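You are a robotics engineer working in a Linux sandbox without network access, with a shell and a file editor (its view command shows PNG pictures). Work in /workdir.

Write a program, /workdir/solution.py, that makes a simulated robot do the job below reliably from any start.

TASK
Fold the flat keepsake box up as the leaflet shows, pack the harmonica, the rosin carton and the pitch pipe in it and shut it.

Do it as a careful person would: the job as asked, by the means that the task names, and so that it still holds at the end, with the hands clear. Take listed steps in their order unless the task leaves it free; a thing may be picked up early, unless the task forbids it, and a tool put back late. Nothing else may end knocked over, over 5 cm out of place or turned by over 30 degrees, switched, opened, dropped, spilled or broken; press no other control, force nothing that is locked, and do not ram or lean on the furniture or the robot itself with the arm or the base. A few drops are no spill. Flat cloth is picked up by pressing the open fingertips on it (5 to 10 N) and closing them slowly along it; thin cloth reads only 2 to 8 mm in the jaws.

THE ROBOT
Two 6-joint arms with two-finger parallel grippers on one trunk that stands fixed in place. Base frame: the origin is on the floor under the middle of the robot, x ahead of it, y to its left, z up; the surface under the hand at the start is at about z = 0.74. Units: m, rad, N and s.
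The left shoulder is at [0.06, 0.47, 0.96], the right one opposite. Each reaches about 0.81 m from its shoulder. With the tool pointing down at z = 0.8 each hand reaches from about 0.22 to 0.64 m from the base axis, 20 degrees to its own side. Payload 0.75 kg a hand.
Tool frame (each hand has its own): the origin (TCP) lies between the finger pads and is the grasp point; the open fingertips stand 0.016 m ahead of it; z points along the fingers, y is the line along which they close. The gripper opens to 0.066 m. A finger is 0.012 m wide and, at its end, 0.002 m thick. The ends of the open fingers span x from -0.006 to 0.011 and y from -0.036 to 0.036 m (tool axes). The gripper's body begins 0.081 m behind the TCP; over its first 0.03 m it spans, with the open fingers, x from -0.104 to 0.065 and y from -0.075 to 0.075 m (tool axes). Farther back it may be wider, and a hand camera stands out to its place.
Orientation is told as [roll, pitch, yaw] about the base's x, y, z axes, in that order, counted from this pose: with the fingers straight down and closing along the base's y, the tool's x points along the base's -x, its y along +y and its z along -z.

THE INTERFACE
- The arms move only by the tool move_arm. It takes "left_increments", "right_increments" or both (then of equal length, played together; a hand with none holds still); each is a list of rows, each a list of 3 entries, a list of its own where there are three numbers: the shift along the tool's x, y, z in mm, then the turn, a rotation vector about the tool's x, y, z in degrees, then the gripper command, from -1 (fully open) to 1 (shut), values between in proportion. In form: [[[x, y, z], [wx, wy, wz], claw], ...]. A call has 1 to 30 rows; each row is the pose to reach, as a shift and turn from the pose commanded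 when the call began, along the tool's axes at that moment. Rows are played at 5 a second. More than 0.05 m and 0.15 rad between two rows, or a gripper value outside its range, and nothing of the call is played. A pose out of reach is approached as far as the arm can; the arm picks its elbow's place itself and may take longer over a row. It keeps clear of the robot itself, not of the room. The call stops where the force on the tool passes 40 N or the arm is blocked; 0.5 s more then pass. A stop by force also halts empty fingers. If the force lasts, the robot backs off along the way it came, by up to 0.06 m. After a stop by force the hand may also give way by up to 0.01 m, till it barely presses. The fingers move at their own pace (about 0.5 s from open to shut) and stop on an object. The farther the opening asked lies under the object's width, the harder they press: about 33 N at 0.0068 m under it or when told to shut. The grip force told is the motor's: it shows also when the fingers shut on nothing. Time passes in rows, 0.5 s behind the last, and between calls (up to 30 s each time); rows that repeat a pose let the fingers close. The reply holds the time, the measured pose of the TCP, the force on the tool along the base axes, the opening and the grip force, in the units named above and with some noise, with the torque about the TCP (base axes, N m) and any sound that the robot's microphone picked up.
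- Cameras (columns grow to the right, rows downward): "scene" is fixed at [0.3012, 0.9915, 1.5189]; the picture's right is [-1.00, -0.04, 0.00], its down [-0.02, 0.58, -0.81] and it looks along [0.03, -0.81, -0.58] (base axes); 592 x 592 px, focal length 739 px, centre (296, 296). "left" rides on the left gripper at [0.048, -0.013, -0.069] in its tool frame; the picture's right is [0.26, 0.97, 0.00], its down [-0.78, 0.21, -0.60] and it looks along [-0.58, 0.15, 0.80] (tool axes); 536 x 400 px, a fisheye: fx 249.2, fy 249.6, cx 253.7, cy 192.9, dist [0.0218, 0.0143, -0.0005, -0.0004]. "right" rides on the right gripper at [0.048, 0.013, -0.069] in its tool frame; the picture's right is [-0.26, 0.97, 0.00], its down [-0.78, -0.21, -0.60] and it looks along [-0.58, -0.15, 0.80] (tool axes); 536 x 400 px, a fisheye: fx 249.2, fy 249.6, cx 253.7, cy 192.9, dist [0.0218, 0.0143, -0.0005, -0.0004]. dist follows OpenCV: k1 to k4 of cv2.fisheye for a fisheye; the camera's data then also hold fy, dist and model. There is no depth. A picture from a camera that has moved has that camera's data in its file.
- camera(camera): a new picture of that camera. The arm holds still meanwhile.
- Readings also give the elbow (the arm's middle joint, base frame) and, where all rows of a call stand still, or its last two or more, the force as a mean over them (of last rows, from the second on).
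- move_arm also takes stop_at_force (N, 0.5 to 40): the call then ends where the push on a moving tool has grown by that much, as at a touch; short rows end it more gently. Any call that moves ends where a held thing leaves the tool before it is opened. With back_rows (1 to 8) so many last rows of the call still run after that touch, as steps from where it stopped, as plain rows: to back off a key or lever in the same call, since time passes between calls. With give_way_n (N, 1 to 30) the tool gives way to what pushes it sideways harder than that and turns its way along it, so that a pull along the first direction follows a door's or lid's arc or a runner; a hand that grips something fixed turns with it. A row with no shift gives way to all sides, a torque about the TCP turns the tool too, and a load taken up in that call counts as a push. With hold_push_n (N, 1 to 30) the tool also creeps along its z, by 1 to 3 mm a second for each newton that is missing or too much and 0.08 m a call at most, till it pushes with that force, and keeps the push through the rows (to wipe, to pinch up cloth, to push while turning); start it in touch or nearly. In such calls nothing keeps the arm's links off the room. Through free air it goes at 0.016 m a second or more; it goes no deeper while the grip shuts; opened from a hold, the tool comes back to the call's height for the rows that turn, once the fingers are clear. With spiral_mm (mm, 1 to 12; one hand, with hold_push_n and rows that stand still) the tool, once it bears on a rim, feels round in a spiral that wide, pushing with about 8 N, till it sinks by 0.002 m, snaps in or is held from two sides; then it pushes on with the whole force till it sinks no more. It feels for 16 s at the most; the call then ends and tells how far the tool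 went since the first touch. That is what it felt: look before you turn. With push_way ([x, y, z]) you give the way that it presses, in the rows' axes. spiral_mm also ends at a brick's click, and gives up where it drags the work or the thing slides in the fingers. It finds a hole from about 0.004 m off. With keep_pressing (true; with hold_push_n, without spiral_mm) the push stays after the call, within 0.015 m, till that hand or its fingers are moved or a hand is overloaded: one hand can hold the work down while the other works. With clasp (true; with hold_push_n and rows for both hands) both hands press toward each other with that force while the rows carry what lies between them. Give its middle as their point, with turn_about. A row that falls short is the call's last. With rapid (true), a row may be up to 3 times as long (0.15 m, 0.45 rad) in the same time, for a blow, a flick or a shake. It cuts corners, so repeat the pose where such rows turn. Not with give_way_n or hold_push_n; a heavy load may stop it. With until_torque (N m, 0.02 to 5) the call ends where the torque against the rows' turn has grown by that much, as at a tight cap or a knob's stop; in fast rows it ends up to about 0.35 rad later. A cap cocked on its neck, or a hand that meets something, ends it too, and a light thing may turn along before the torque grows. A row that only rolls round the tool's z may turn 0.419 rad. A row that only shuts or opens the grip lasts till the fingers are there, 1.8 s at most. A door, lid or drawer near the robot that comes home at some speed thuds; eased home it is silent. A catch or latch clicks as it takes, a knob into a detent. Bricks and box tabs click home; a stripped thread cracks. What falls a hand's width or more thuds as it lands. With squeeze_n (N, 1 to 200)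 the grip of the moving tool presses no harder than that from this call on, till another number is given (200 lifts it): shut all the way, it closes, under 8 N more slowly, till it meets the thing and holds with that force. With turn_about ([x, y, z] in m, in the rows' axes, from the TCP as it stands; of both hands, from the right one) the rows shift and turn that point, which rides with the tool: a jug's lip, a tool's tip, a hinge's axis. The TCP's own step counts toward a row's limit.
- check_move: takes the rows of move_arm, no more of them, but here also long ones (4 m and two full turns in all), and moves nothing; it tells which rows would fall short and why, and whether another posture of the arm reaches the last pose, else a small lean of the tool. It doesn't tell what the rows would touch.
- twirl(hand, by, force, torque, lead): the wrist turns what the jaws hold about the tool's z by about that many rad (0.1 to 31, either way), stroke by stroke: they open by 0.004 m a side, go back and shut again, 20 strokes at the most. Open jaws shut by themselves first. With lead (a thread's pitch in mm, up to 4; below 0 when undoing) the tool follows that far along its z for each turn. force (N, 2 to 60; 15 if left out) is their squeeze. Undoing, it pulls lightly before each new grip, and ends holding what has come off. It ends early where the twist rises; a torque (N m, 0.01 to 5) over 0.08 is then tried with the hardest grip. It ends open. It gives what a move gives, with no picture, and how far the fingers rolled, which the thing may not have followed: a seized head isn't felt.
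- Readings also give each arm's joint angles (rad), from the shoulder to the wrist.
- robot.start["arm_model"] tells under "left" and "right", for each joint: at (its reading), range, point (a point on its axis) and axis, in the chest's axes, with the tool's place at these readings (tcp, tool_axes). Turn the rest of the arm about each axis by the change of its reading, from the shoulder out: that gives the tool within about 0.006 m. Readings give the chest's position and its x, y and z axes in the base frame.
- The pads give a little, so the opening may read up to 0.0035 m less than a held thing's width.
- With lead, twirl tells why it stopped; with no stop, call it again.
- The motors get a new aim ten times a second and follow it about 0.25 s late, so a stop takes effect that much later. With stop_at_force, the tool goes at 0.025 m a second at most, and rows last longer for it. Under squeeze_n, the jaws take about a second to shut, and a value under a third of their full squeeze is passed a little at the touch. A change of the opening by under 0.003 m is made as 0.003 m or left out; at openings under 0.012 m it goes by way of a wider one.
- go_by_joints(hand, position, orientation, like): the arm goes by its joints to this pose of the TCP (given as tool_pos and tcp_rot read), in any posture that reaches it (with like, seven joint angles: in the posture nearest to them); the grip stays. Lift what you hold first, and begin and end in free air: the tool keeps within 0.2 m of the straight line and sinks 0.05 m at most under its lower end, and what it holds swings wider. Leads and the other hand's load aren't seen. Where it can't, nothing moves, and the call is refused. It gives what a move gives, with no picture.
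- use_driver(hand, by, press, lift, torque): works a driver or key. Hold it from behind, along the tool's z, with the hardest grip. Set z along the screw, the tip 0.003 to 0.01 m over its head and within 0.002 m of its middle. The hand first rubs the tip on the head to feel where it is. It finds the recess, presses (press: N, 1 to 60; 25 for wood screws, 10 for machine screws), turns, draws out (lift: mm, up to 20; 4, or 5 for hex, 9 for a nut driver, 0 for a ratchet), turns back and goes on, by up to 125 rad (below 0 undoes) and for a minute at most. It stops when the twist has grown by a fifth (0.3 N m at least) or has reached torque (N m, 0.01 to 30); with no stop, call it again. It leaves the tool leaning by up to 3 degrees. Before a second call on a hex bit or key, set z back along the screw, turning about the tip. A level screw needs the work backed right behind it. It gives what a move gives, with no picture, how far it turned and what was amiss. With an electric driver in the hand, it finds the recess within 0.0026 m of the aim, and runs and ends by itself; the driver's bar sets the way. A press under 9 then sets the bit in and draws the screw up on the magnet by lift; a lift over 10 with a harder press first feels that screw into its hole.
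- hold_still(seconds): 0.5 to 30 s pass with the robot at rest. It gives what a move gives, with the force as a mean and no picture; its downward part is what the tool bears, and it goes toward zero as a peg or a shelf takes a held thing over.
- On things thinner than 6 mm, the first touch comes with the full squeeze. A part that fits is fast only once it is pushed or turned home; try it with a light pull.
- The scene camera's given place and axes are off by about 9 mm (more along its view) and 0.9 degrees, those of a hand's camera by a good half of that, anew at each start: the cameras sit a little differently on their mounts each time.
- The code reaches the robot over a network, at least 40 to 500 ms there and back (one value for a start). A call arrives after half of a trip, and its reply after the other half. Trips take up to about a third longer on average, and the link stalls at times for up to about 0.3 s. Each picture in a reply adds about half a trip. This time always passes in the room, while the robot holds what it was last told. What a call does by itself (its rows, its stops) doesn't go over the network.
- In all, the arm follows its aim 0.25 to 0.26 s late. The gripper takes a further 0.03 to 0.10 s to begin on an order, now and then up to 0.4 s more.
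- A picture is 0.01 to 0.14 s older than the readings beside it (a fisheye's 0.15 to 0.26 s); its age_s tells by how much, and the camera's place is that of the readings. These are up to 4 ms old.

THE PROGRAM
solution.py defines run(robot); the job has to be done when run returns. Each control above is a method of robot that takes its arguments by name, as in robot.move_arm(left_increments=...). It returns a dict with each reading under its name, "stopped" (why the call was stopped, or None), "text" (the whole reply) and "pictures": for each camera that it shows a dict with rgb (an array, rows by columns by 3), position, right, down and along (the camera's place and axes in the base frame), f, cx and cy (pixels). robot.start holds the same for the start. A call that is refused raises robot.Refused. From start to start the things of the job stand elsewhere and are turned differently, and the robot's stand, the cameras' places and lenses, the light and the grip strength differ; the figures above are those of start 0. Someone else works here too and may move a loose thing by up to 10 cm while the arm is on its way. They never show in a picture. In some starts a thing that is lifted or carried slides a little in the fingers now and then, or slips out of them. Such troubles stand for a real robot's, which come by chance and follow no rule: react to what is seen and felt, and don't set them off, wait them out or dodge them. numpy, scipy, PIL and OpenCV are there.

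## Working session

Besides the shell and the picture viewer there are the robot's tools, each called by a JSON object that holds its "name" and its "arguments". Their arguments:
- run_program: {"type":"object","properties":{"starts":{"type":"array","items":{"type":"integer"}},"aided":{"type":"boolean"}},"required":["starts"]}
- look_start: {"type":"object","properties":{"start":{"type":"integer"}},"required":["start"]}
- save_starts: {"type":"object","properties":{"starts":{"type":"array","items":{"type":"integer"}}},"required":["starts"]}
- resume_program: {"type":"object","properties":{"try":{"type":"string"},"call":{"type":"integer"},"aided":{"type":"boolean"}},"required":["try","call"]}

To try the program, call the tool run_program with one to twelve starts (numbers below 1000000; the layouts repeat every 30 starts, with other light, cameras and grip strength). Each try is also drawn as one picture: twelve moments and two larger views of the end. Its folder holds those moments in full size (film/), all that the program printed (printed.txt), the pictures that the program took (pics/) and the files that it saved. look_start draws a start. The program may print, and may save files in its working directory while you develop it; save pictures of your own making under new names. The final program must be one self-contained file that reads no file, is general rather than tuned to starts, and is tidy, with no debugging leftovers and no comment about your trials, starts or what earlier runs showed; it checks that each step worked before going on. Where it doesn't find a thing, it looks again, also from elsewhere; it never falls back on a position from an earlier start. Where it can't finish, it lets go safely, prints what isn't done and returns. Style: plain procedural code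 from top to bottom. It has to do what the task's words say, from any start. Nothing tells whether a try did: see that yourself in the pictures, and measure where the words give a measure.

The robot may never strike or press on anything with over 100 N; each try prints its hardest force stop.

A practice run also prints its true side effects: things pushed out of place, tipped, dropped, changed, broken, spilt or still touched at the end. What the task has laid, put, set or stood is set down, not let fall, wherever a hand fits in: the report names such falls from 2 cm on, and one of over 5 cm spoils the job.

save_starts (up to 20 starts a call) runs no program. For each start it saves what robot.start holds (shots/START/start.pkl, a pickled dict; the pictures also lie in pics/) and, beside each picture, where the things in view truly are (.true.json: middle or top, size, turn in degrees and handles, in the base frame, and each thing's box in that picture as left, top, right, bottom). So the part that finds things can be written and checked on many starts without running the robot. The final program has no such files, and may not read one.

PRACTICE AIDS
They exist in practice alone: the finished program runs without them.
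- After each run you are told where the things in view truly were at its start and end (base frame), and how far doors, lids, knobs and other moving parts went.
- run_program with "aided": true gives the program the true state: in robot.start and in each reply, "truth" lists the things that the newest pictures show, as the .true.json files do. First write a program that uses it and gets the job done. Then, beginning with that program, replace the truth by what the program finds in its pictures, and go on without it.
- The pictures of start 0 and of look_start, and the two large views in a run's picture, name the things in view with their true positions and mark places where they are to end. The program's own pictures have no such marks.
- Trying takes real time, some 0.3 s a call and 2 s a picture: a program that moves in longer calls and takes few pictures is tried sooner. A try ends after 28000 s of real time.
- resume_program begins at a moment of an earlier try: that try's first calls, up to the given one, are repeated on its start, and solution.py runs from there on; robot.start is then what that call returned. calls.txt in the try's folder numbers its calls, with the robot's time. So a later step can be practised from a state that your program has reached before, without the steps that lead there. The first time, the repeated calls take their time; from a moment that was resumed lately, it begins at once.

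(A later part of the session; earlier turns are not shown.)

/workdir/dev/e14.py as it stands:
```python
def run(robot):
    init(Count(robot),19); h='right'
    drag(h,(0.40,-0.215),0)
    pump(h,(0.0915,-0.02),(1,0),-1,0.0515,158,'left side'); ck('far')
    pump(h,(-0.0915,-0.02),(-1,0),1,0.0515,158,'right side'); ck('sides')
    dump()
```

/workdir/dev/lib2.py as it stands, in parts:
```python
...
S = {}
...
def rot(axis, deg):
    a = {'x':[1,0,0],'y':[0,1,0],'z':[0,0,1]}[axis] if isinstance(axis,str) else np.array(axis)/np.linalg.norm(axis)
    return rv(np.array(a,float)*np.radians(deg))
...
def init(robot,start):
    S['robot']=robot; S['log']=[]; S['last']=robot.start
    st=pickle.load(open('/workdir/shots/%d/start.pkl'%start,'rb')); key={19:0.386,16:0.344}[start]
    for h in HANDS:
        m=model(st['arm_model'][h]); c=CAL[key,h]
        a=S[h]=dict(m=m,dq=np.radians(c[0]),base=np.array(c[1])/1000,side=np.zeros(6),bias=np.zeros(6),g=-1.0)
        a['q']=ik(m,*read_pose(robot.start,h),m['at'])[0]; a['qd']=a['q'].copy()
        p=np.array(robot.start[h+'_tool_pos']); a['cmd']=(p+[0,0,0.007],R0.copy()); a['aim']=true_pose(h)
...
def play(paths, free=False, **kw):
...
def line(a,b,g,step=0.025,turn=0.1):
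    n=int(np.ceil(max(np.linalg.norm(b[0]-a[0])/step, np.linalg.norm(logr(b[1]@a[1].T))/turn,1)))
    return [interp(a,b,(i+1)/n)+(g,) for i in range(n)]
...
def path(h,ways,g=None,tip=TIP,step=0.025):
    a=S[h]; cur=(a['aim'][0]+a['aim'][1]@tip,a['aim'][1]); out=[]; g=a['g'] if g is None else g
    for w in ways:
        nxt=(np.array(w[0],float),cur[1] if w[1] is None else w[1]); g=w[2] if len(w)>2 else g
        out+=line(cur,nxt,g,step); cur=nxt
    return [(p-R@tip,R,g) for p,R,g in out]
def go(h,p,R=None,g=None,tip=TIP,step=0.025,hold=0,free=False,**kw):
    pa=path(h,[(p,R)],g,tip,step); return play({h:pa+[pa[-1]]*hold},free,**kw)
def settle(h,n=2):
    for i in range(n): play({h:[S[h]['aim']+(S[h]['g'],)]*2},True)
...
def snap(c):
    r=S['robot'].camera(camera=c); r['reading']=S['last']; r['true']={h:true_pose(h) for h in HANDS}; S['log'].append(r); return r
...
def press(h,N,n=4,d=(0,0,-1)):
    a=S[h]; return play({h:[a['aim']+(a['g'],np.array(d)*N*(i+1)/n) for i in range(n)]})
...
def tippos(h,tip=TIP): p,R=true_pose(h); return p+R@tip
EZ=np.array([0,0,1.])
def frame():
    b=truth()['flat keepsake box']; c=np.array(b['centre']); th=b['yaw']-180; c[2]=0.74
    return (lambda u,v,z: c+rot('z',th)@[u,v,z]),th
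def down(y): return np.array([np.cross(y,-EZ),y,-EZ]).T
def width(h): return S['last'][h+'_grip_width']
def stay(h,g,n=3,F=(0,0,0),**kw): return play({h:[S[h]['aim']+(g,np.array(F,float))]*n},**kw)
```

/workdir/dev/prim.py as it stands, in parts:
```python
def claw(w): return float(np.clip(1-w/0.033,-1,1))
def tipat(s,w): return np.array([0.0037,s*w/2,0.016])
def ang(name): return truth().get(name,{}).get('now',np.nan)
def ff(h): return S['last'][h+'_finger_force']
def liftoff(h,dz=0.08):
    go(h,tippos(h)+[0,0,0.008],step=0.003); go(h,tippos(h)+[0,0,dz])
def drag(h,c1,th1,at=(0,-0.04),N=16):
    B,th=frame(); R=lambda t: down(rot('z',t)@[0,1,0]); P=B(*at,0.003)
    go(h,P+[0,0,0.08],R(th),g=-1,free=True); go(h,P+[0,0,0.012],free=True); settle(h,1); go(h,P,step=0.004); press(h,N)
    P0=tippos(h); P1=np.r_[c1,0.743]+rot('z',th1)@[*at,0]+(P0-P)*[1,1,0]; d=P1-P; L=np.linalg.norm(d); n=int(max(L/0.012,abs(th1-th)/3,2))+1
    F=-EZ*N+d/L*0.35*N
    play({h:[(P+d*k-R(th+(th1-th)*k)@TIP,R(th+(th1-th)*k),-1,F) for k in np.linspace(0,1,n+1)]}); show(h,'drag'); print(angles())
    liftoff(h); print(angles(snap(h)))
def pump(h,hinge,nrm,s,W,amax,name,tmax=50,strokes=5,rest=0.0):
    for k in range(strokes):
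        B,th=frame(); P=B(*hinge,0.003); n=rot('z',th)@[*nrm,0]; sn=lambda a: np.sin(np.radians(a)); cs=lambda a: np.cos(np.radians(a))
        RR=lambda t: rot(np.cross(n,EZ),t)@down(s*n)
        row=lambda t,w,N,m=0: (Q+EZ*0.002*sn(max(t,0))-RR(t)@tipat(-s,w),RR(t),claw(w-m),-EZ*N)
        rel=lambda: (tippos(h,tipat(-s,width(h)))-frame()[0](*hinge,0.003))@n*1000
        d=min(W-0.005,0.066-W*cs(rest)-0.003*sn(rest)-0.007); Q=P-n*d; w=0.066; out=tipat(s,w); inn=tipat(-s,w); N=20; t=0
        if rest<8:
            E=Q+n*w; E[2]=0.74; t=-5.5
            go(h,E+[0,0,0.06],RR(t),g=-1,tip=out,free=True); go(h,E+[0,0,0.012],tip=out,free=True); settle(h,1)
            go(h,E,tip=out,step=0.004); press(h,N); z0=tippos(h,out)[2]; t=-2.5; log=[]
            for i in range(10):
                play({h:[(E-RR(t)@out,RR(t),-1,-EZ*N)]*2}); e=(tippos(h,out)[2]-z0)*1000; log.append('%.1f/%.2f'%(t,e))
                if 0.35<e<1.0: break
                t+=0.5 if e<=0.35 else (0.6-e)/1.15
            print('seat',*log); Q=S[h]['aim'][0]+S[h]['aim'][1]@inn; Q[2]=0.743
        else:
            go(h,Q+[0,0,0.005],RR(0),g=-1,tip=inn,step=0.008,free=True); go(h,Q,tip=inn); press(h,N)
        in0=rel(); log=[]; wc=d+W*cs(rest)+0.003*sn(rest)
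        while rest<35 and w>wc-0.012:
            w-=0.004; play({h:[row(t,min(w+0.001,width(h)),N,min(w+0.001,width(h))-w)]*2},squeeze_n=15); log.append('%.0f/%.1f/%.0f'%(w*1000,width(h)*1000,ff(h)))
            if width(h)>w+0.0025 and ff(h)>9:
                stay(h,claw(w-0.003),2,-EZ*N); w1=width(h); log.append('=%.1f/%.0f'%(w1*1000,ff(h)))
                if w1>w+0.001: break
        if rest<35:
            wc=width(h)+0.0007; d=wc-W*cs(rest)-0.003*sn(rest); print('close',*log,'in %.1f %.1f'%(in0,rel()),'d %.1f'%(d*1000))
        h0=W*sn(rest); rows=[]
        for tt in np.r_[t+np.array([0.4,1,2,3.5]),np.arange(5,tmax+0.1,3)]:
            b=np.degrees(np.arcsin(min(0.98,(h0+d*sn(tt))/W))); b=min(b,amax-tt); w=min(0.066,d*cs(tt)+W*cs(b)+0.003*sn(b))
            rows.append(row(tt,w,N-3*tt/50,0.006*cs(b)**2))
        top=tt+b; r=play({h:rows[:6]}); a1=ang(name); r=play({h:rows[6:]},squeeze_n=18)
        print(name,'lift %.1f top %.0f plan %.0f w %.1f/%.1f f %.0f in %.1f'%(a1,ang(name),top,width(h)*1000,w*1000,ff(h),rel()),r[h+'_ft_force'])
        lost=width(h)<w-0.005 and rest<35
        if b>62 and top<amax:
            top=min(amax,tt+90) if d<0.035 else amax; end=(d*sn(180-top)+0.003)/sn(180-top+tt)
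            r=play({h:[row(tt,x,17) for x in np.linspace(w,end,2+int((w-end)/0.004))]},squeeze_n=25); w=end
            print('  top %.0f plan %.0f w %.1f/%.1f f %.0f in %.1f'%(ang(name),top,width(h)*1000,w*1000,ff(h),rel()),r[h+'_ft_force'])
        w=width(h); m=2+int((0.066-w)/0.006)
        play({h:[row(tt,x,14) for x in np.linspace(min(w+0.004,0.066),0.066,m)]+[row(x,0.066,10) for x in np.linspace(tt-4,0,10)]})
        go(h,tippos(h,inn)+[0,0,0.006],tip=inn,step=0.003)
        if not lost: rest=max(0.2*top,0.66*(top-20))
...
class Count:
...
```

View /workdir/v/a.png

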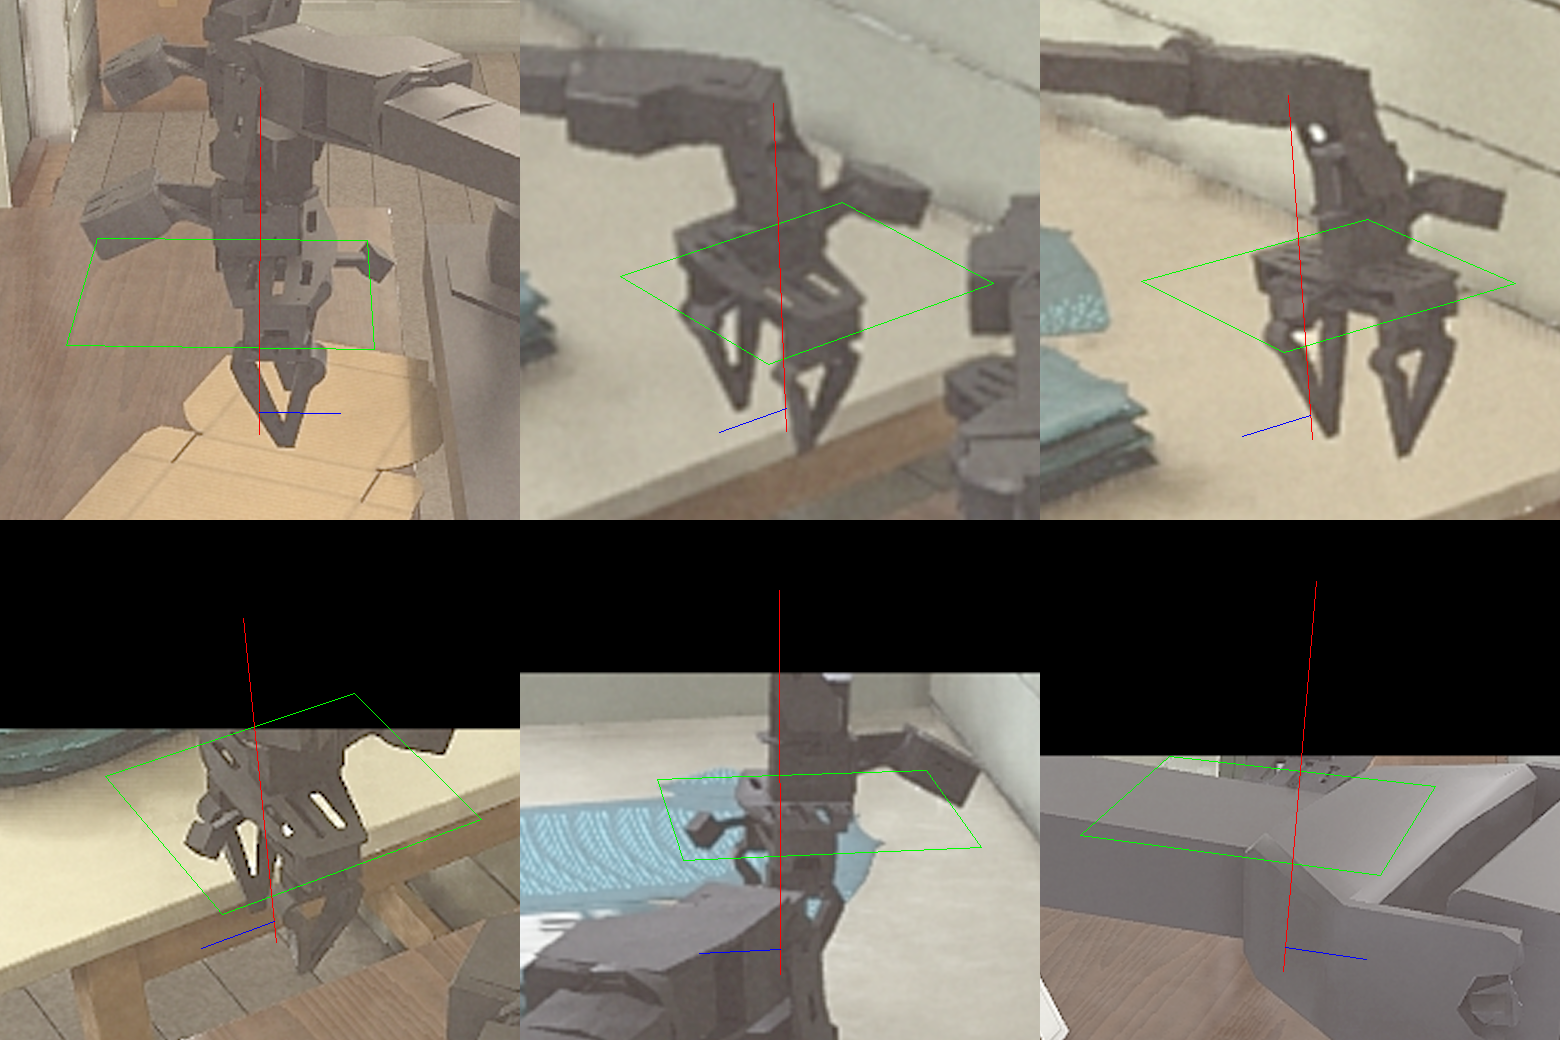

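```bash
cd /workdir && cat > dev/plot.py <<'E'
import numpy as np, cv2
COL=[(200,0,0),(0,0,220),(0,150,0),(0,140,200),(150,0,150)]
def panel(series,title='',w=320,h=220):
    im=np.full((h,w,3),255,np.uint8); X=np.concatenate([s[0] for s in series]); Y=np.concatenate([s[1] for s in series])
    x0,x1,y0,y1=X.min(),X.max()+1e-9,Y.min(),Y.max()+1e-9
    f=lambda x,y:(int(35+(x-x0)/(x1-x0)*(w-45)),int(h-20-(y-y0)/(y1-y0)*(h-35)))
    def ticks(a,b):
        s=10**np.floor(np.log10((b-a)/4)); s*=[m for m in(1,2,5,10) if (b-a)/(s*m)<8][0]; return np.arange(np.ceil(a/s),np.floor(b/s)+1)*s
    for x in ticks(x0,x1): cv2.line(im,f(x,y0),f(x,y1),(220,220,220)); cv2.putText(im,'%g'%round(x,6),(f(x,y0)[0]-8,h-5),0,0.35,0)
    for y in ticks(y0,y1): cv2.line(im,f(x0,y),f(x1,y),(220,220,220)); cv2.putText(im,'%g'%round(y,6),(2,f(x0,y)[1]+3),0,0.35,0)
    for c,(x,y) in zip(COL,series):
        p=np.array([f(a,b) for a,b in zip(x,y)]); cv2.polylines(im,[p],False,c,1,cv2.LINE_AA); cv2.circle(im,tuple(map(int,p[0])),3,c)
    cv2.putText(im,title,(40,11),0,0.4,0); return im
def save(grid): cv2.imwrite('/workdir/v/a.png',np.vstack([np.hstack(r) for r in grid]))
E
python3 - <<'E'
import sys; sys.path.insert(0,'/workdir/dev')
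from plot import *
r=np.load('/workdir/runs/023_start19/rock.npy')
save([[panel([(L[:,1],L[:,2]),(L[:,1],L[:,3])],'z outer/inner vs tilt') for L in r],[panel([(L[:,1],L[:,4])],'torque') for L in r],[panel([(L[:,1],L[:,5])],'Fz') for L in r],[panel([(L[:,0],L[:,1]-L[:,0]),(L[:,0],L[:,6])],'tilt err, slide vs cmd') for L in r]])
E
```

```text
(no output)
```

View /workdir/v/a.png

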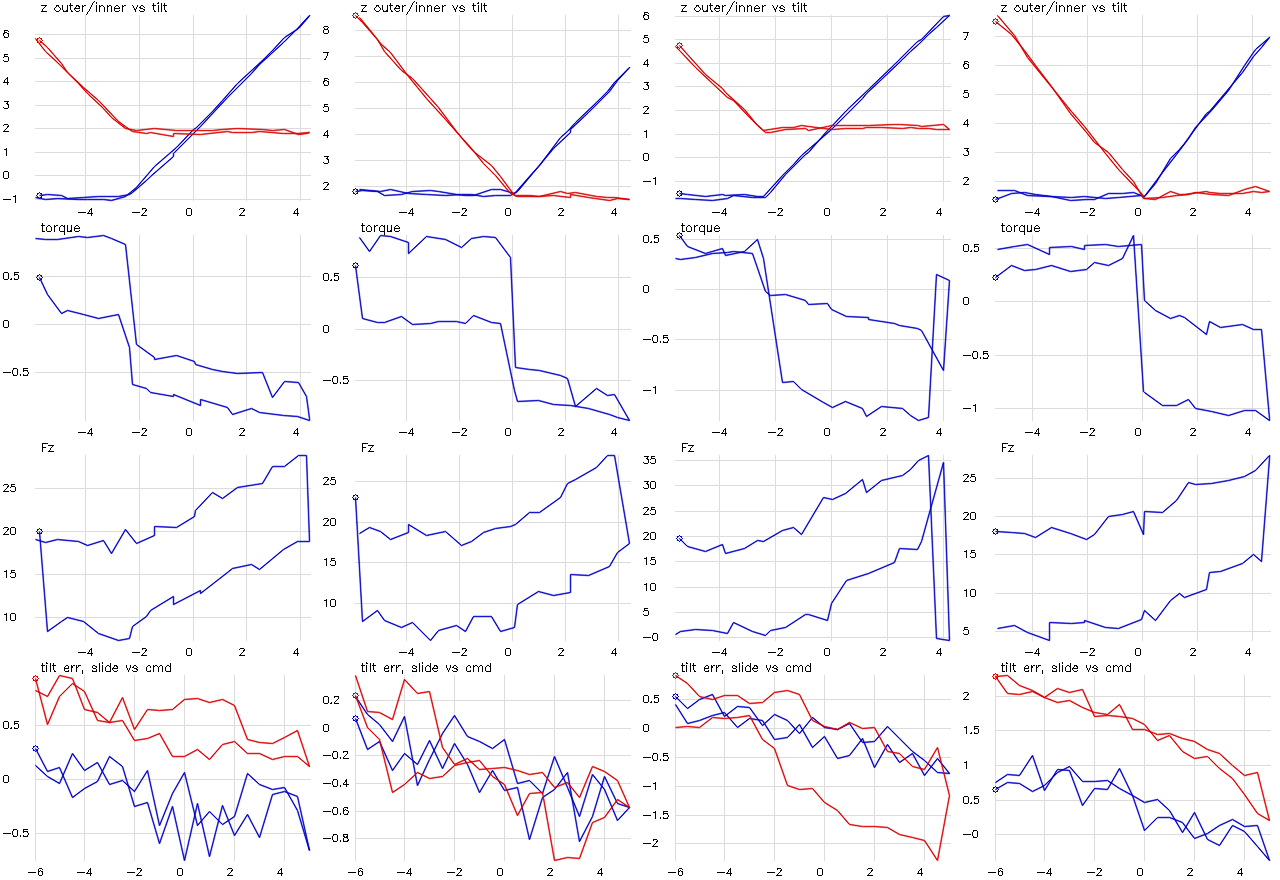

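```bash
cd /workdir && cat > dev/e16.py <<'E'
def run(robot):
    init(Count(robot),19); h='right'
    drag(h,(0.43,-0.215),0)
    for sg,s,N,hp in ((1,-1,20,0),(1,-1,28,0),(-1,1,20,0),(-1,1,28,0),(1,-1,10,25),(-1,1,10,25)):
        B,th=frame(); n=rot('z',th)@[sg,0,0]; RR=lambda t: rot(np.cross(n,EZ),t)@down(s*n); out=tipat(s,0.066); inn=tipat(-s,0.066)
        E=B(sg*0.149,-0.02,0); t=-6; P=B(sg*0.0915,-0.02,0.003)
        rel=lambda: (tippos(h,tipat(-s,width(h)))-frame()[0](sg*0.0915,-0.02,0.003))@n*1000
        go(h,E+[0,0,0.06],RR(t),g=-1,tip=out,free=True); go(h,E+[0,0,0.012],tip=out,free=True); settle(h,1)
        go(h,E,tip=out,step=0.004); press(h,14); z0=tippos(h,out)[2]; E[2]=z0
        play({h:[(E-RR(t)@out,RR(t),-1,-EZ*14) for t in np.linspace(-6,-1.6,5)]}); t=-1.6
        Q=E-RR(t)@out+RR(t)@inn; Q[2]=z0+0.0028
        row=lambda w,g: (Q-RR(t)@tipat(-s,w),RR(t),g,-EZ*N); kw=dict(hold_push_n=hp) if hp else {}
        r=play({h:[row(0.066,-1)]*(12 if hp else 3)},**kw); print(sg,N,hp,'F',r[h+'_ft_force'],'e %.2f in %.1f'%((tippos(h,out)[2]-z0)*1000,rel()),r['text'][:200] if hp else '')
        if hp: S[h]['cmd']=(S[h]['cmd'][0],S[h]['cmd'][1])
        for sq in (4,6,8,10,12,15,18):
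            r=play({h:[row(max(width(h)-0.002,0.056),claw(0.046))]*5},squeeze_n=sq,**kw)
            print('   sq',sq,'w %.1f f %.1f e %.2f in %.1f'%(width(h)*1000,ff(h),(tippos(h,out)[2]-z0)*1000,rel()),r[h+'_ft_force'])
            if width(h)<0.049: break
        liftoff(h); stay(h,-1,2); snap(h)
E
cat dev/lib2.py dev/prim.py dev/e16.py > solution.py; python3 dev/dry.py 19 0.4 -0.2 0
```

```text
dry ok 74 moves
```

{"name": "run_program", "arguments": {"starts": [19], "aided": true}}

```text
start 19: the program ran to its end; ended at 172 s after 110 calls; force stops 1, the hardest at 40 N; side effects: none; picture: runs/024_start19/film.png
truly, at the start (base frame, m): flat keepsake box middle [0.386, -0.026, 0.741], turned 179.0 degrees; harmonica middle [0.341, 0.387, 0.749], turned -59.0 degrees; flat keepsake box inside top [0.386, -0.027, 0.743], turned 179.0 degrees; rosin carton middle [0.276, 0.246, 0.749], turned -162.0 degrees; pitch pipe middle [0.443, 0.278, 0.748], turned 76.0 degrees; flat keepsake box right side middle [0.269, -0.023, 0.741], turned to 0.0 degrees (shut 90.0, open 0.0); flat keepsake box right front ear middle [0.272, 0.1, 0.741], turned to -0.0 degrees (shut 90.0, open 0.0); flat keepsake box front wall middle [0.389, 0.097, 0.741], turned to -0.0 degrees (shut 90.0, open 0.0); flat keepsake box wall top middle [0.39, 0.125, 0.741], turned to -0.0 degrees (shut 90.0, open 0.0); flat keepsake box inner wall middle [0.39, 0.154, 0.741], turned to 0.0 degrees (shut 90.0, open 0.0); flat keepsake box right back ear middle [0.266, -0.144, 0.741], turned to 0.0 degrees (shut 90.0, open 0.0); flat keepsake box back wall middle [0.383, -0.148, 0.741], turned to -0.0 degrees (shut 90.0, open 0.0); flat keepsake box left side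 middle [0.503, -0.029, 0.741], turned to 0.0 degrees (shut 90.0, open 0.0); flat keepsake box left front ear middle [0.506, 0.094, 0.741], turned to -0.0 degrees (shut 90.0, open 0.0); flat keepsake box left back ear middle [0.5, -0.15, 0.741], turned to 0.0 degrees (shut 90.0, open 0.0); flat keepsake box right lid wing middle [0.272, -0.265, 0.741], turned to 0.0 degrees (shut 90.0, open 0.0)
truly, at the end (base frame, m): flat keepsake box middle [0.413, -0.197, 0.741], turned 178.0 degrees; harmonica middle [0.341, 0.387, 0.749], turned -59.0 degrees; flat keepsake box inside top [0.413, -0.199, 0.743], turned 178.0 degrees; rosin carton middle [0.276, 0.246, 0.749], turned -162.0 degrees; pitch pipe middle [0.443, 0.278, 0.748], turned 76.0 degrees; flat keepsake box right side middle [0.296, -0.192, 0.742], turned to 1.1 degrees (shut 90.0, open 0.0); flat keepsake box right back ear middle [0.291, -0.314, 0.742], turned to 0.0 degrees (shut 90.0, open 0.0); flat keepsake box right front ear middle [0.301, -0.07, 0.742], turned to -0.0 degrees (shut 90.0, open 0.0); flat keepsake box back wall middle [0.408, -0.319, 0.741], turned to 0.0 degrees (shut 90.0, open 0.0); flat keepsake box front wall middle [0.418, -0.075, 0.742], turned to 0.0 degrees (shut 90.0, open 0.0); flat keepsake box wall top middle [0.419, -0.046, 0.742], turned to -0.0 degrees (shut 90.0, open 0.0); flat keepsake box right lid wing middle [0.296, -0.435, 0.742], turned to 0.0 degrees (shut 90.0, open 0.0); flat keepsake box inner wall middle [0.421, -0.018, 0.742], turned to -0.0 degrees (shut 90.0, open 0.0); flat keepsake box left side middle [0.53, -0.202, 0.742], turned to 0.5 degrees (shut 90.0, open 0.0); flat keepsake box lid middle [0.403, -0.436, 0.741], turned to -0.0 degrees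 (shut 90.0, open 0.0); flat keepsake box left back ear middle [0.525, -0.324, 0.742], turned to 0.1 degrees (shut 90.0, open 0.0)
truly, parts that move: flat keepsake box right side turns from 90 (shut) to 0 (open) degrees: 0 at the start, 0 to 1.2 on the way, 1.1 at the end; flat keepsake box right front ear turns from 90 (shut) to 0 (open) degrees: -0 at the start, -0 to -0 on the way, -0 at the end; flat keepsake box front wall turns from 90 (shut) to 0 (open) degrees: -0 at the start, -0 to 0.1 on the way, 0 at the end; flat keepsake box wall top turns from 90 (shut) to 0 (open) degrees: -0 at the start, -0 to -0 on the way, -0 at the end; flat keepsake box inner wall turns from 90 (shut) to 0 (open) degrees: 0 at the start, 0 to 0 on the way, -0 at the end; flat keepsake box right back ear turns from 90 (shut) to 0 (open) degrees: 0 at the start, 0 to 0 on the way, 0 at the end; flat keepsake box back wall turns from 90 (shut) to 0 (open) degrees: -0 at the start, -0 to 0.1 on the way, 0 at the end; flat keepsake box left side turns from 90 (shut) to 0 (open) degrees: 0 at the start, 0 to 1.3 on the way, 0.5 at the end
 w 63.2 f 12.6 e 0.42 in -10.0 [10.2, 3.4, 10.6]
   sq 15 w 48.4 f 7.9 e 0.77 in 5.0 [9.6, 3.5, 9.9]
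1 28 0 F [6.9, 2.3, 26.6] e 0.94 in -7.7 
   sq 4 w 62.2 f 3.8 e 1.03 in -8.1 [2.7, 0.5, 14.9]
   sq 6 w 62.2 f 3.9 e 0.72 in -8.9 [14.3, 6.5, 13.6]
   sq 8 w 62.0 f 8.4 e 0.65 in -9.0 [6.5, 1.4, 14.6]
   sq 10 w 62.0 f 8.8 e 0.64 in -8.1 [9.6, 3.9, 15.2]
   sq 12 w 62.0 f 13.0 e 0.74 in -8.1 [7.7, 2.1, 14.6]
   sq 15 w 62.0 f 13.1 e 0.69 in -8.3 [8.3, 2.9, 14.1]
   sq 18 w 57.0 f 15.5 e 0.94 in -3.1 [13.4, 4.6, 15.1]
-1 20 0 F [0.6, 2.3, 25.7] e 1.20 in -6.3 
   sq 4 w 53.6 f 12.7 e 1.53 in -6.2 [-4.7, -6.0, 20.0]
   sq 6 w 53.8 f 6.6 e 1.58 in -6.3 [-5.5, -5.7, 19.8]
   sq 8 w 53.8 f 7.2 e 1.58 in -6.3 [-5.3, -5.1, 20.8]
   sq 10 w 53.6 f 9.4 e 1.87 in -6.3 [-5.4, -4.5, 22.6]
   sq 12 w 53.6 f 12.7 e 1.86 in -6.0 [-4.7, -5.1, 21.7]
   sq 15 w 53.6 f 12.0 e 1.86 in -6.0 [-4.0, -4.2, 21.2]
   sq 18 w 53.6 f 18.5 e 1.86 in -6.2 [-4.2, -5.2, 21.6]
-1 28 0 F [0.4, 0.7, 33.1] e 1.13 in -7.1 
   sq 4 w 54.2 f 12.0 e 0.66 in -6.9 [-0.8, -5.3, 28.4]
   sq 6 w 54.2 f 6.6 e 0.93 in -6.9 [-8.3, -8.5, 32.0]
   sq 8 w 54.2 f 5.9 e 0.93 in -7.0 [-7.9, -8.6, 31.6]
   sq 10 w 54.0 f 10.0 e 0.99 in -7.0 [-8.5, -9.4, 32.1]
   sq 12 w 54.0 f 12.4 e 0.92 in -7.0 [-4.7, -5.6, 32.7]
   sq 15 w 54.0 f 12.7 e 0.92 in -7.1 [-5.1, -5.7, 34.2]
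   sq 18 w 54.0 f 19.0 e 0.99 in -7.2 [-3.5, -3.0, 34.3]
1 10 25 F [-11.7, -5.3, 28.0] e 1.27 in -7.8 clock: 135.9
left_tool_pos: [0.3639, 0.4341, 0.9835]
left_tcp_rot: [0.003, 0.014, -0.001]
left_ft_force: [0.0, -0.3, 0.5]
left_mean force: [-0.01, 0.07, 0.05]
left_wrist_torque: [0.0, -0.02, 0.02]
lef
   sq 4 w 64.2 f 3.8 e 1.99 in -7.9 [0.1, -1.5, 27.5]
   sq 6 w 62.0 f 6.9 e 2.37 in -7.6 [0.3, -0.6, 27.3]
   sq 8 w 62.0 f 6.2 e 2.74 in -7.4 [2.6, 0.8, 26.8]
   sq 10 w 61.8 f 9.3 e 2.73 in -7.3 [-13.6, -8.4, 29.6]
   sq 12 w 61.8 f 10.0 e 2.71 in -8.1 [-11.9, -7.2, 30.0]
   sq 15 w 61.6 f 15.5 e 2.75 in -7.8 [-13.3, -7.8, 28.0]
   sq 18 w 61.6 f 18.6 e 2.54 in -8.0 [-7.1, -4.8, 29.6]
STOPPED stopped in row 6 (right hand): the force on the tool passed its limit at 40 N (the readings are from after the stop); the commanded pose is now the measured one
-1 10 25 F [2.1, 4.1, 1.1] e -0.11 in -10.3 clock: 164.0
left_tool_pos: [0.3639, 0.4341, 0.9835]
left_tcp_rot: [0.003, 0.014, -0.001]
left_ft_force: [-0.4, 0.3, -0.4]
left_mean force: [0.04, -0.28, -0.26]
left_wrist_torque: [0.02, -0.04, 0.02]

   sq 4 w 45.2 f 0.1 e 24.14 in 6.8 [2.9, 3.3, -5.9]
```

```bash
cd /workdir && python3 - <<'E'
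s=open('dev/prim.py').read()
a=s.index("        if rest<8:"); b=s.index("        h0=W*sn(rest)")
new='''        if rest<8:
            E=Q+n*w; E[2]=0.74; t=-6
            go(h,E+[0,0,0.06],RR(t),g=-1,tip=out,free=True); go(h,E+[0,0,0.012],tip=out,free=True); settle(h,1)
            go(h,E,tip=out,step=0.004); press(h,14); z0=E[2]=tippos(h,out)[2]; t=-2.2; log=[]
            play({h:[(E-RR(x)@out,RR(x),-1,-EZ*N) for x in (-5,-4,-3)]})
            for i in range(10):
                play({h:[(E-RR(t)@out,RR(t),-1,-EZ*N)]*2}); e=(tippos(h,out)[2]-z0)*1000; log.append('%.1f/%.2f'%(t,e))
                if 0.25<e<0.9: break
                t+=0.4 if e<=0.25 else (0.5-e)/1.15
            print('seat',*log); Q=S[h]['aim'][0]+S[h]['aim'][1]@inn; Q[2]=tippos(h,inn)[2]
        else:
            go(h,Q+[0,0,0.005],RR(0),g=-1,tip=inn,step=0.008,free=True); go(h,Q,tip=inn); press(h,14); Q[2]=tippos(h,inn)[2]
        in0=rel(); log=[]; wc=d+W*cs(rest)+0.003*sn(rest)
        if rest<35:
            for i in range(6):
                w1=width(h); x=max(wc,w1-0.005) if i==0 else w1; play({h:[row(t,x,N,x-wc+0.010)]*3},squeeze_n=10); log.append('%.1f/%.0f'%(width(h)*1000,ff(h)))
                if i and width(h)>w1-0.0005: break
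            wc=width(h)+0.0005; d=wc-W*cs(rest)-0.003*sn(rest); print('close',*log,'in %.1f %.1f'%(in0,rel()),'d %.1f'%(d*1000))
'''
s=s[:a]+new+s[b:]
s=s.replace("N=20; t=0","N=23; t=0").replace("row(tt,w,N-3*tt/50","row(tt,w,N-7*tt/50").replace("squeeze_n=18)","squeeze_n=15)")
open('dev/prim.py','w').write(s)
E
sed -i 's/(0.386,.right.):(\[-0.7,-0.3,0.2,3.8,-1.3,-2.2\],\[1,/(0.386,"right"):([-0.7,-0.3,0.2,3.8,-1.3,-2.2],[-2.3,/' dev/lib2.py; grep -n "^CAL" dev/lib2.py | cut -c1-120
cat dev/lib2.py dev/prim.py dev/e14.py > solution.py; python3 dev/dry.py 19 0.4 -0.2 0
```

```text
35:CAL={(0.386,"right"):([-0.7,-0.3,0.2,3.8,-1.3,-2.2],[-2.3,-5.9,-1.9],-0.7),(0.386,'left'):([-2.3,-0.3,-0.1,5.7,0.3,0.
dry ok 232 moves
```

{"name": "run_program", "arguments": {"starts": [19], "aided": true}}

```text
start 19: the program crashed; ended at 148 s after 88 calls; force stops 0; side effects: none; picture: runs/025_start19/film.png
truly, at the start (base frame, m): flat keepsake box middle [0.386, -0.026, 0.741], turned 179.0 degrees; harmonica middle [0.341, 0.387, 0.749], turned -59.0 degrees; flat keepsake box inside top [0.386, -0.027, 0.743], turned 179.0 degrees; rosin carton middle [0.276, 0.246, 0.749], turned -162.0 degrees; pitch pipe middle [0.443, 0.278, 0.748], turned 76.0 degrees; flat keepsake box right side middle [0.269, -0.023, 0.741], turned to 0.0 degrees (shut 90.0, open 0.0); flat keepsake box right front ear middle [0.272, 0.1, 0.741], turned to -0.0 degrees (shut 90.0, open 0.0); flat keepsake box front wall middle [0.389, 0.097, 0.741], turned to -0.0 degrees (shut 90.0, open 0.0); flat keepsake box wall top middle [0.39, 0.125, 0.741], turned to -0.0 degrees (shut 90.0, open 0.0); flat keepsake box inner wall middle [0.39, 0.154, 0.741], turned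 to 0.0 degrees (shut 90.0, open 0.0); flat keepsake box right back ear middle [0.266, -0.144, 0.741], turned to 0.0 degrees (shut 90.0, open 0.0); flat keepsake box back wall middle [0.383, -0.148, 0.741], turned to -0.0 degrees (shut 90.0, open 0.0); flat keepsake box left side middle [0.503, -0.029, 0.741], turned to 0.0 degrees (shut 90.0, open 0.0); flat keepsake box left front ear middle [0.506, 0.094, 0.741], turned to -0.0 degrees (shut 90.0, open 0.0); flat keepsake box left back ear middle [0.5, -0.15, 0.741], turned to 0.0 degrees (shut 90.0, open 0.0); flat keepsake box right lid wing middle [0.272, -0.265, 0.741], turned to 0.0 degrees (shut 90.0, open 0.0)
truly, at the end (base frame, m): flat keepsake box middle [0.375, -0.201, 0.742], turned 177.0 degrees; harmonica middle [0.341, 0.387, 0.749], turned -59.0 degrees; flat keepsake box inside top [0.375, -0.203, 0.743], turned 177.0 degrees; rosin carton middle [0.276, 0.246, 0.749], turned -162.0 degrees; pitch pipe middle [0.443, 0.278, 0.748], turned 76.0 degrees; flat keepsake box right side middle [0.258, -0.195, 0.742], turned to 0.0 degrees (shut 90.0, open 0.0); flat keepsake box right back ear middle [0.252, -0.317, 0.742], turned to 0.1 degrees (shut 90.0, open 0.0); flat keepsake box right front ear middle [0.264, -0.073, 0.742], turned to 0.0 degrees (shut 90.0, open 0.0); flat keepsake box back wall middle [0.369, -0.323, 0.741], turned to -0.0 degrees (shut 90.0, open 0.0); flat keepsake box front wall middle [0.381, -0.079, 0.742], turned to 0.0 degrees (shut 90.0, open 0.0); flat keepsake box wall top middle [0.382, -0.05, 0.742], turned to -0.0 degrees (shut 90.0, open 0.0); flat keepsake box inner wall middle [0.384, -0.021, 0.742], turned to -0.0 degrees (shut 90.0, open 0.0); flat keepsake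 box right lid wing middle [0.256, -0.438, 0.742], turned to 0.0 degrees (shut 90.0, open 0.0); flat keepsake box left side middle [0.492, -0.207, 0.742], turned to 0.9 degrees (shut 90.0, open 0.0); flat keepsake box lid middle [0.363, -0.44, 0.741], turned to -0.0 degrees (shut 90.0, open 0.0); flat keepsake box left back ear middle [0.486, -0.328, 0.742], turned to 0.0 degrees (shut 90.0, open 0.0)
truly, parts that move: flat keepsake box right side turns from 90 (shut) to 0 (open) degrees: 0 at the start, 0 to 0 on the way, 0 at the end; flat keepsake box right front ear turns from 90 (shut) to 0 (open) degrees: -0 at the start, -0 to -0 on the way, 0 at the end; flat keepsake box front wall turns from 90 (shut) to 0 (open) degrees: -0 at the start, -0 to 0.1 on the way, 0 at the end; flat keepsake box wall top turns from 90 (shut) to 0 (open) degrees: -0 at the start, -0 to -0 on the way, -0 at the end; flat keepsake box inner wall turns from 90 (shut) to 0 (open) degrees: 0 at the start, 0 to 0 on the way, -0 at the end; flat keepsake box right back ear turns from 90 (shut) to 0 (open) degrees: 0 at the start, 0 to 0.1 on the way, 0.1 at the end; flat keepsake box back wall turns from 90 (shut) to 0 (open) degrees: -0 at the start, -0 to -0 on the way, -0 at the end; flat keepsake box left side turns from 90 (shut) to 0 (open) degrees: 0 at the start, 0 to 11.3 on the way, 0.9 at the end
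drag r err [-0.8 -2.7 -0.7] [-1.2  0.1  1.2] F [5.9, 8.7, 4.6] w 0.066
 | [0.397, -0.198, 0.741] 178.0 0
 | [0.397, -0.199, 0.742] 178.0 0
seat -2.2/0.12 -1.8/0.29
close 57.8/9 57.8/9 in -7.4 -7.2 d 6.8
left side lift 10.1 top 0 plan 56 w 50.4/55.9 f 0 in -4.2 [2.6, 0.2, 16.3]
  rest 0 plan 0 LOST [0.393, -0.199, 0.742]
seat -2.2/-0.05 -1.8/0.13 -1.4/0.55
close 57.2/8 57.2/8 in -7.0 -6.9 d 6.2
left side lift 10.0 top 0 plan 55 w 50.0/55.5 f 0 in -3.5 [4.9, 1.6, 14.1]
  rest 0 plan 0 LOST [0.388, -0.2, 0.742]
seat -2.2/0.17 -1.8/0.53
close 57.6/9 57.6/8 in -7.4 -7.4 d 6.6
left side lift 10.0 top 0 plan 56 w 50.0/55.8 f 0 in -3.8 [6.0, 2.8, 14.1]
  rest 0 plan 0 LOST [0.383, -0.2, 0.742]
seat -2.2/0.18 -1.8/0.31
close 58.0/8 57.8/8 in -7.8 -7.7 d 6.8
left side lift 10.4 top 0 plan 56 w 50.6/55.9 f 0 in -5.1 [2.3, 0.6, 17.6]
  rest 0 plan 0 LOST [0.379, -0.2, 0.742]
seat -2.2/0.10 -1.8/0.12 -1.4/0.32
close 59.2/9 59.2/9 in -8.7 -8.6 d 8.2
left side lift 11.3 top 1 plan 57 w 52.0/56.8 f 0 in -6.5 [3.1, 0.5, 16.8]
  rest 1 plan 24  [0.375, -0.201, 0.742]
end ls=1 | [0.375, -0.201, 0.742] 177.0 0
CHECKPOINT far 84
Traceback (most recent call last):
  File "solution.py", line 216, in run
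    pump(h,(-0.0915,-0.02),(-1,0),1,0.0515,158,'right side'); ck('sides')
    ~~~~^^^^^^^^^^^^^^^^^^^^^^^^^^^^^^^^^^^^^^^^^^^^^^^^^^^^
  File "solution.py", line 147, in pump
    go(h,E,tip=out,step=0.004); press(h,14); z0=E[2]=tippos(h,out)[2]; t=-2.2; log=[]
    ~~^^^^^^^^^^^^^^^^^^^^^^^^
  File "solution.py", line 97, in go
    pa=path(h,[(p,R)],g,tip,step); return play({h:pa+[pa[-1]]*hold},free,**kw)
                                          ~~~~^^^^^^^^^^^^^^^^^^^^^^^^^^^^^^^^
  File "solution.py", line 76, in play
    if 'out of reach' in r['text']: raise Exception([l for l in r['text'].split('\n') if 'out of reach' in l])
                                    ^^^^^^^^^^^^^^^^^^^^^^^^^^^^^^^^^^^^^^^^^^^^^^^^^^^^^^^^^^^^^^^^^^^^^^^^^^
Exception: ["right hand out of reach, approached as far as the arm can: row 1 (row 1: the arm would meet the robot's body; short by 0.005 m and 0.017 rad)"]
```

```bash
cd /workdir && python3 - <<'E'
s=open('dev/prim.py').read()
s=s.replace("""        for tt in np.r_[t+np.array([0.4,1,2,3.5]),np.arange(5,tmax+0.1,3)]:""","""        for tt in np.r_[t+np.array([0.4,1,2,3.5]),np.arange(5,(tmax if rest>4 else 32)+0.1,3)]:""")
s=s.replace("0.006*cs(b)**2","0.009*cs(b)**2")
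s=s.replace("r=play({h:rows[:6]}); a1=ang(name); r=play({h:rows[6:]},squeeze_n=15)","a1=0; r=play({h:rows},squeeze_n=sq)")
s=s.replace("N=23; t=0","N=24; t=0; sq=(10,7,13,10,10,10,10)[k] if rest<8 else 12")
s=s.replace("*3},squeeze_n=10)","*3},squeeze_n=sq)").replace("lost=width(h)<w-0.005 and rest<35","lost=ff(h)<4 and rest<35").replace("strokes=5","strokes=7")
open('dev/prim.py','w').write(s)
E
sed -i 's/drag(h,(0.40,-0.215),0)/drag(h,(0.42,-0.225),0)/' dev/e14.py
cat dev/lib2.py dev/prim.py dev/e14.py > solution.py; python3 dev/dry.py 19 0.4 -0.2 0
```

```text
dry ok 306 moves
```

{"name": "run_program", "arguments": {"starts": [19], "aided": true}}

```text
start 19: the program crashed; ended at 182 s after 110 calls; force stops 0; side effects: none; picture: runs/026_start19/film.png
truly, at the start (base frame, m): flat keepsake box middle [0.386, -0.026, 0.741], turned 179.0 degrees; harmonica middle [0.341, 0.387, 0.749], turned -59.0 degrees; flat keepsake box inside top [0.386, -0.027, 0.743], turned 179.0 degrees; rosin carton middle [0.276, 0.246, 0.749], turned -162.0 degrees; pitch pipe middle [0.443, 0.278, 0.748], turned 76.0 degrees; flat keepsake box right side middle [0.269, -0.023, 0.741], turned to 0.0 degrees (shut 90.0, open 0.0); flat keepsake box right front ear middle [0.272, 0.1, 0.741], turned to -0.0 degrees (shut 90.0, open 0.0); flat keepsake box front wall middle [0.389, 0.097, 0.741], turned to -0.0 degrees (shut 90.0, open 0.0); flat keepsake box wall top middle [0.39, 0.125, 0.741], turned to -0.0 degrees (shut 90.0, open 0.0); flat keepsake box inner wall middle [0.39, 0.154, 0.741], turned to 0.0 degrees (shut 90.0, open 0.0); flat keepsake box right back ear middle [0.266, -0.144, 0.741], turned to 0.0 degrees (shut 90.0, open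 0.0); flat keepsake box back wall middle [0.383, -0.148, 0.741], turned to -0.0 degrees (shut 90.0, open 0.0); flat keepsake box left side middle [0.503, -0.029, 0.741], turned to 0.0 degrees (shut 90.0, open 0.0); flat keepsake box left front ear middle [0.506, 0.094, 0.741], turned to -0.0 degrees (shut 90.0, open 0.0); flat keepsake box left back ear middle [0.5, -0.15, 0.741], turned to 0.0 degrees (shut 90.0, open 0.0); flat keepsake box right lid wing middle [0.272, -0.265, 0.741], turned to 0.0 degrees (shut 90.0, open 0.0)
truly, at the end (base frame, m): flat keepsake box middle [0.383, -0.202, 0.742], turned 173.0 degrees; harmonica middle [0.341, 0.387, 0.749], turned -59.0 degrees; rosin carton middle [0.276, 0.246, 0.749], turned -162.0 degrees; pitch pipe middle [0.443, 0.278, 0.748], turned 76.0 degrees; flat keepsake box right side middle [0.267, -0.188, 0.742], turned to 0.0 degrees (shut 90.0, open 0.0); flat keepsake box right back ear middle [0.252, -0.309, 0.742], turned to 0.0 degrees (shut 90.0, open 0.0); flat keepsake box right front ear middle [0.282, -0.066, 0.742], turned to 0.0 degrees (shut 90.0, open 0.0); flat keepsake box back wall middle [0.368, -0.323, 0.742], turned to -0.0 degrees (shut 90.0, open 0.0); flat keepsake box front wall middle [0.398, -0.081, 0.742], turned to 0.0 degrees (shut 90.0, open 0.0); flat keepsake box wall top middle [0.401, -0.052, 0.742], turned to 0.0 degrees (shut 90.0, open 0.0); flat keepsake box right lid wing middle [0.247, -0.43, 0.742], turned to 0.0 degrees (shut 90.0, open 0.0); flat keepsake box inner wall middle [0.405, -0.024, 0.742], turned to -0.0 degrees (shut 90.0, open 0.0); flat keepsake box left side middle [0.496, -0.216, 0.753], turned to 27.3 degrees (shut 90.0, open 0.0); flat keepsake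 box lid middle [0.354, -0.44, 0.741], turned to 0.0 degrees (shut 90.0, open 0.0); flat keepsake box left back ear middle [0.482, -0.337, 0.753], turned to 0.0 degrees (shut 90.0, open 0.0); flat keepsake box left front ear middle [0.511, -0.094, 0.753], turned to 0.0 degrees (shut 90.0, open 0.0)
truly, parts that move: flat keepsake box right side turns from 90 (shut) to 0 (open) degrees: 0 at the start, 0 to 0 on the way, 0 at the end; flat keepsake box right front ear turns from 90 (shut) to 0 (open) degrees: -0 at the start, -0 to -0 on the way, 0 at the end; flat keepsake box front wall turns from 90 (shut) to 0 (open) degrees: -0 at the start, -0 to 0.3 on the way, 0 at the end; flat keepsake box wall top turns from 90 (shut) to 0 (open) degrees: -0 at the start, -0 to -0 on the way, 0 at the end; flat keepsake box inner wall turns from 90 (shut) to 0 (open) degrees: 0 at the start, 0 to 0 on the way, -0 at the end; flat keepsake box right back ear turns from 90 (shut) to 0 (open) degrees: 0 at the start, 0 to 0 on the way, 0 at the end; flat keepsake box back wall turns from 90 (shut) to 0 (open) degrees: -0 at the start, -0 to -0 on the way, -0 at the end; flat keepsake box left side turns from 90 (shut) to 0 (open) degrees: 0 at the start, 0 to 61.4 on the way, 27.3 at the end
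 -0.8] [-1.1 -0.1  1.4] F [4.2, 7.7, 5.3] w 0.066
 | [0.417, -0.207, 0.741] 177.0 0
 | [0.417, -0.208, 0.742] 177.0 0
seat -2.2/0.04 -1.8/0.14 -1.4/0.79
close 59.2/9 59.2/9 in -8.9 -8.9 d 8.2
left side lift 0.0 top 0 plan 37 w 49.6/58.5 f 0 in -8.2 [5.8, 4.3, 8.9]
  rest 0 plan 0 LOST [0.414, -0.207, 0.742]
seat -2.2/-0.11 -1.8/-0.08 -1.4/-0.08 -1.0/0.36
close 61.4/13 61.6/7 in -11.0 -10.6 d 10.6
left side lift 0.0 top 0 plan 38 w 52.8/60.5 f 0 in -10.1 [4.4, 2.9, 9.9]
  rest 0 plan 0 LOST [0.414, -0.207, 0.742]
seat -2.2/-0.12 -1.8/-0.32 -1.4/0.49
close 58.2/12 58.2/12 in -8.0 -7.8 d 7.2
left side lift 0.0 top 0 plan 36 w 47.6/57.7 f 0 in -5.9 [5.9, 4.9, 7.2]
  rest 0 plan 0 LOST [0.41, -0.206, 0.742]
seat -2.2/0.26
close 59.2/9 59.0/9 in -8.4 -8.1 d 8.0
left side lift 0.0 top 2 plan 37 w 48.8/58.4 f 0 in -7.9 [5.0, 3.6, 10.3]
  rest 2 plan 0 LOST [0.407, -0.205, 0.742]
seat -2.2/0.12 -1.8/1.05 -2.3/0.39
close 57.6/8 57.6/8 in -7.5 -7.2 d 6.6
left side lift 0.0 top 4 plan 36 w 47.6/57.2 f 0 in -3.4 [7.9, 5.0, 6.4]
  rest 4 plan 0 LOST [0.401, -0.204, 0.742]
seat -2.2/0.53
close 58.2/9 58.2/9 in -8.5 -8.5 d 7.2
left side lift 0.0 top 35 plan 36 w 50.8/57.7 f 5 in -2.1 [9.2, 5.5, 8.2]
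  rest 12 plan 11  [0.393, -0.203, 0.742]
close 57.6/10 52.8/5 51.0/6 50.4/4 50.4/5 in -8.2 -1.4 d -0.3
left side lift 0.0 top 61 plan 60 w 46.8/51.0 f 10 in 0.2 [3.3, 1.3, 17.1]
  rest 27 plan 27  [0.383, -0.202, 0.742]
end ls=27 | [0.383, -0.202, 0.742] 173.0 0
CHECKPOINT far 104
Traceback (most recent call last):
  File "solution.py", line 216, in run
    pump(h,(-0.0915,-0.02),(-1,0),1,0.0515,158,'right side'); ck('sides')
    ~~~~^^^^^^^^^^^^^^^^^^^^^^^^^^^^^^^^^^^^^^^^^^^^^^^^^^^^
  File "solution.py", line 148, in pump
    play({h:[(E-RR(x)@out,RR(x),-1,-EZ*N) for x in (-5,-4,-3)]})
    ~~~~^^^^^^^^^^^^^^^^^^^^^^^^^^^^^^^^^^^^^^^^^^^^^^^^^^^^^^^^
  File "solution.py", line 76, in play
    if 'out of reach' in r['text']: raise Exception([l for l in r['text'].split('\n') if 'out of reach' in l])
                                    ^^^^^^^^^^^^^^^^^^^^^^^^^^^^^^^^^^^^^^^^^^^^^^^^^^^^^^^^^^^^^^^^^^^^^^^^^^
Exception: ["right hand out of reach, approached as far as the arm can: row 1 (row 1: the arm would meet the robot's body; short by 0.009 m and 0.035 rad)"]
```

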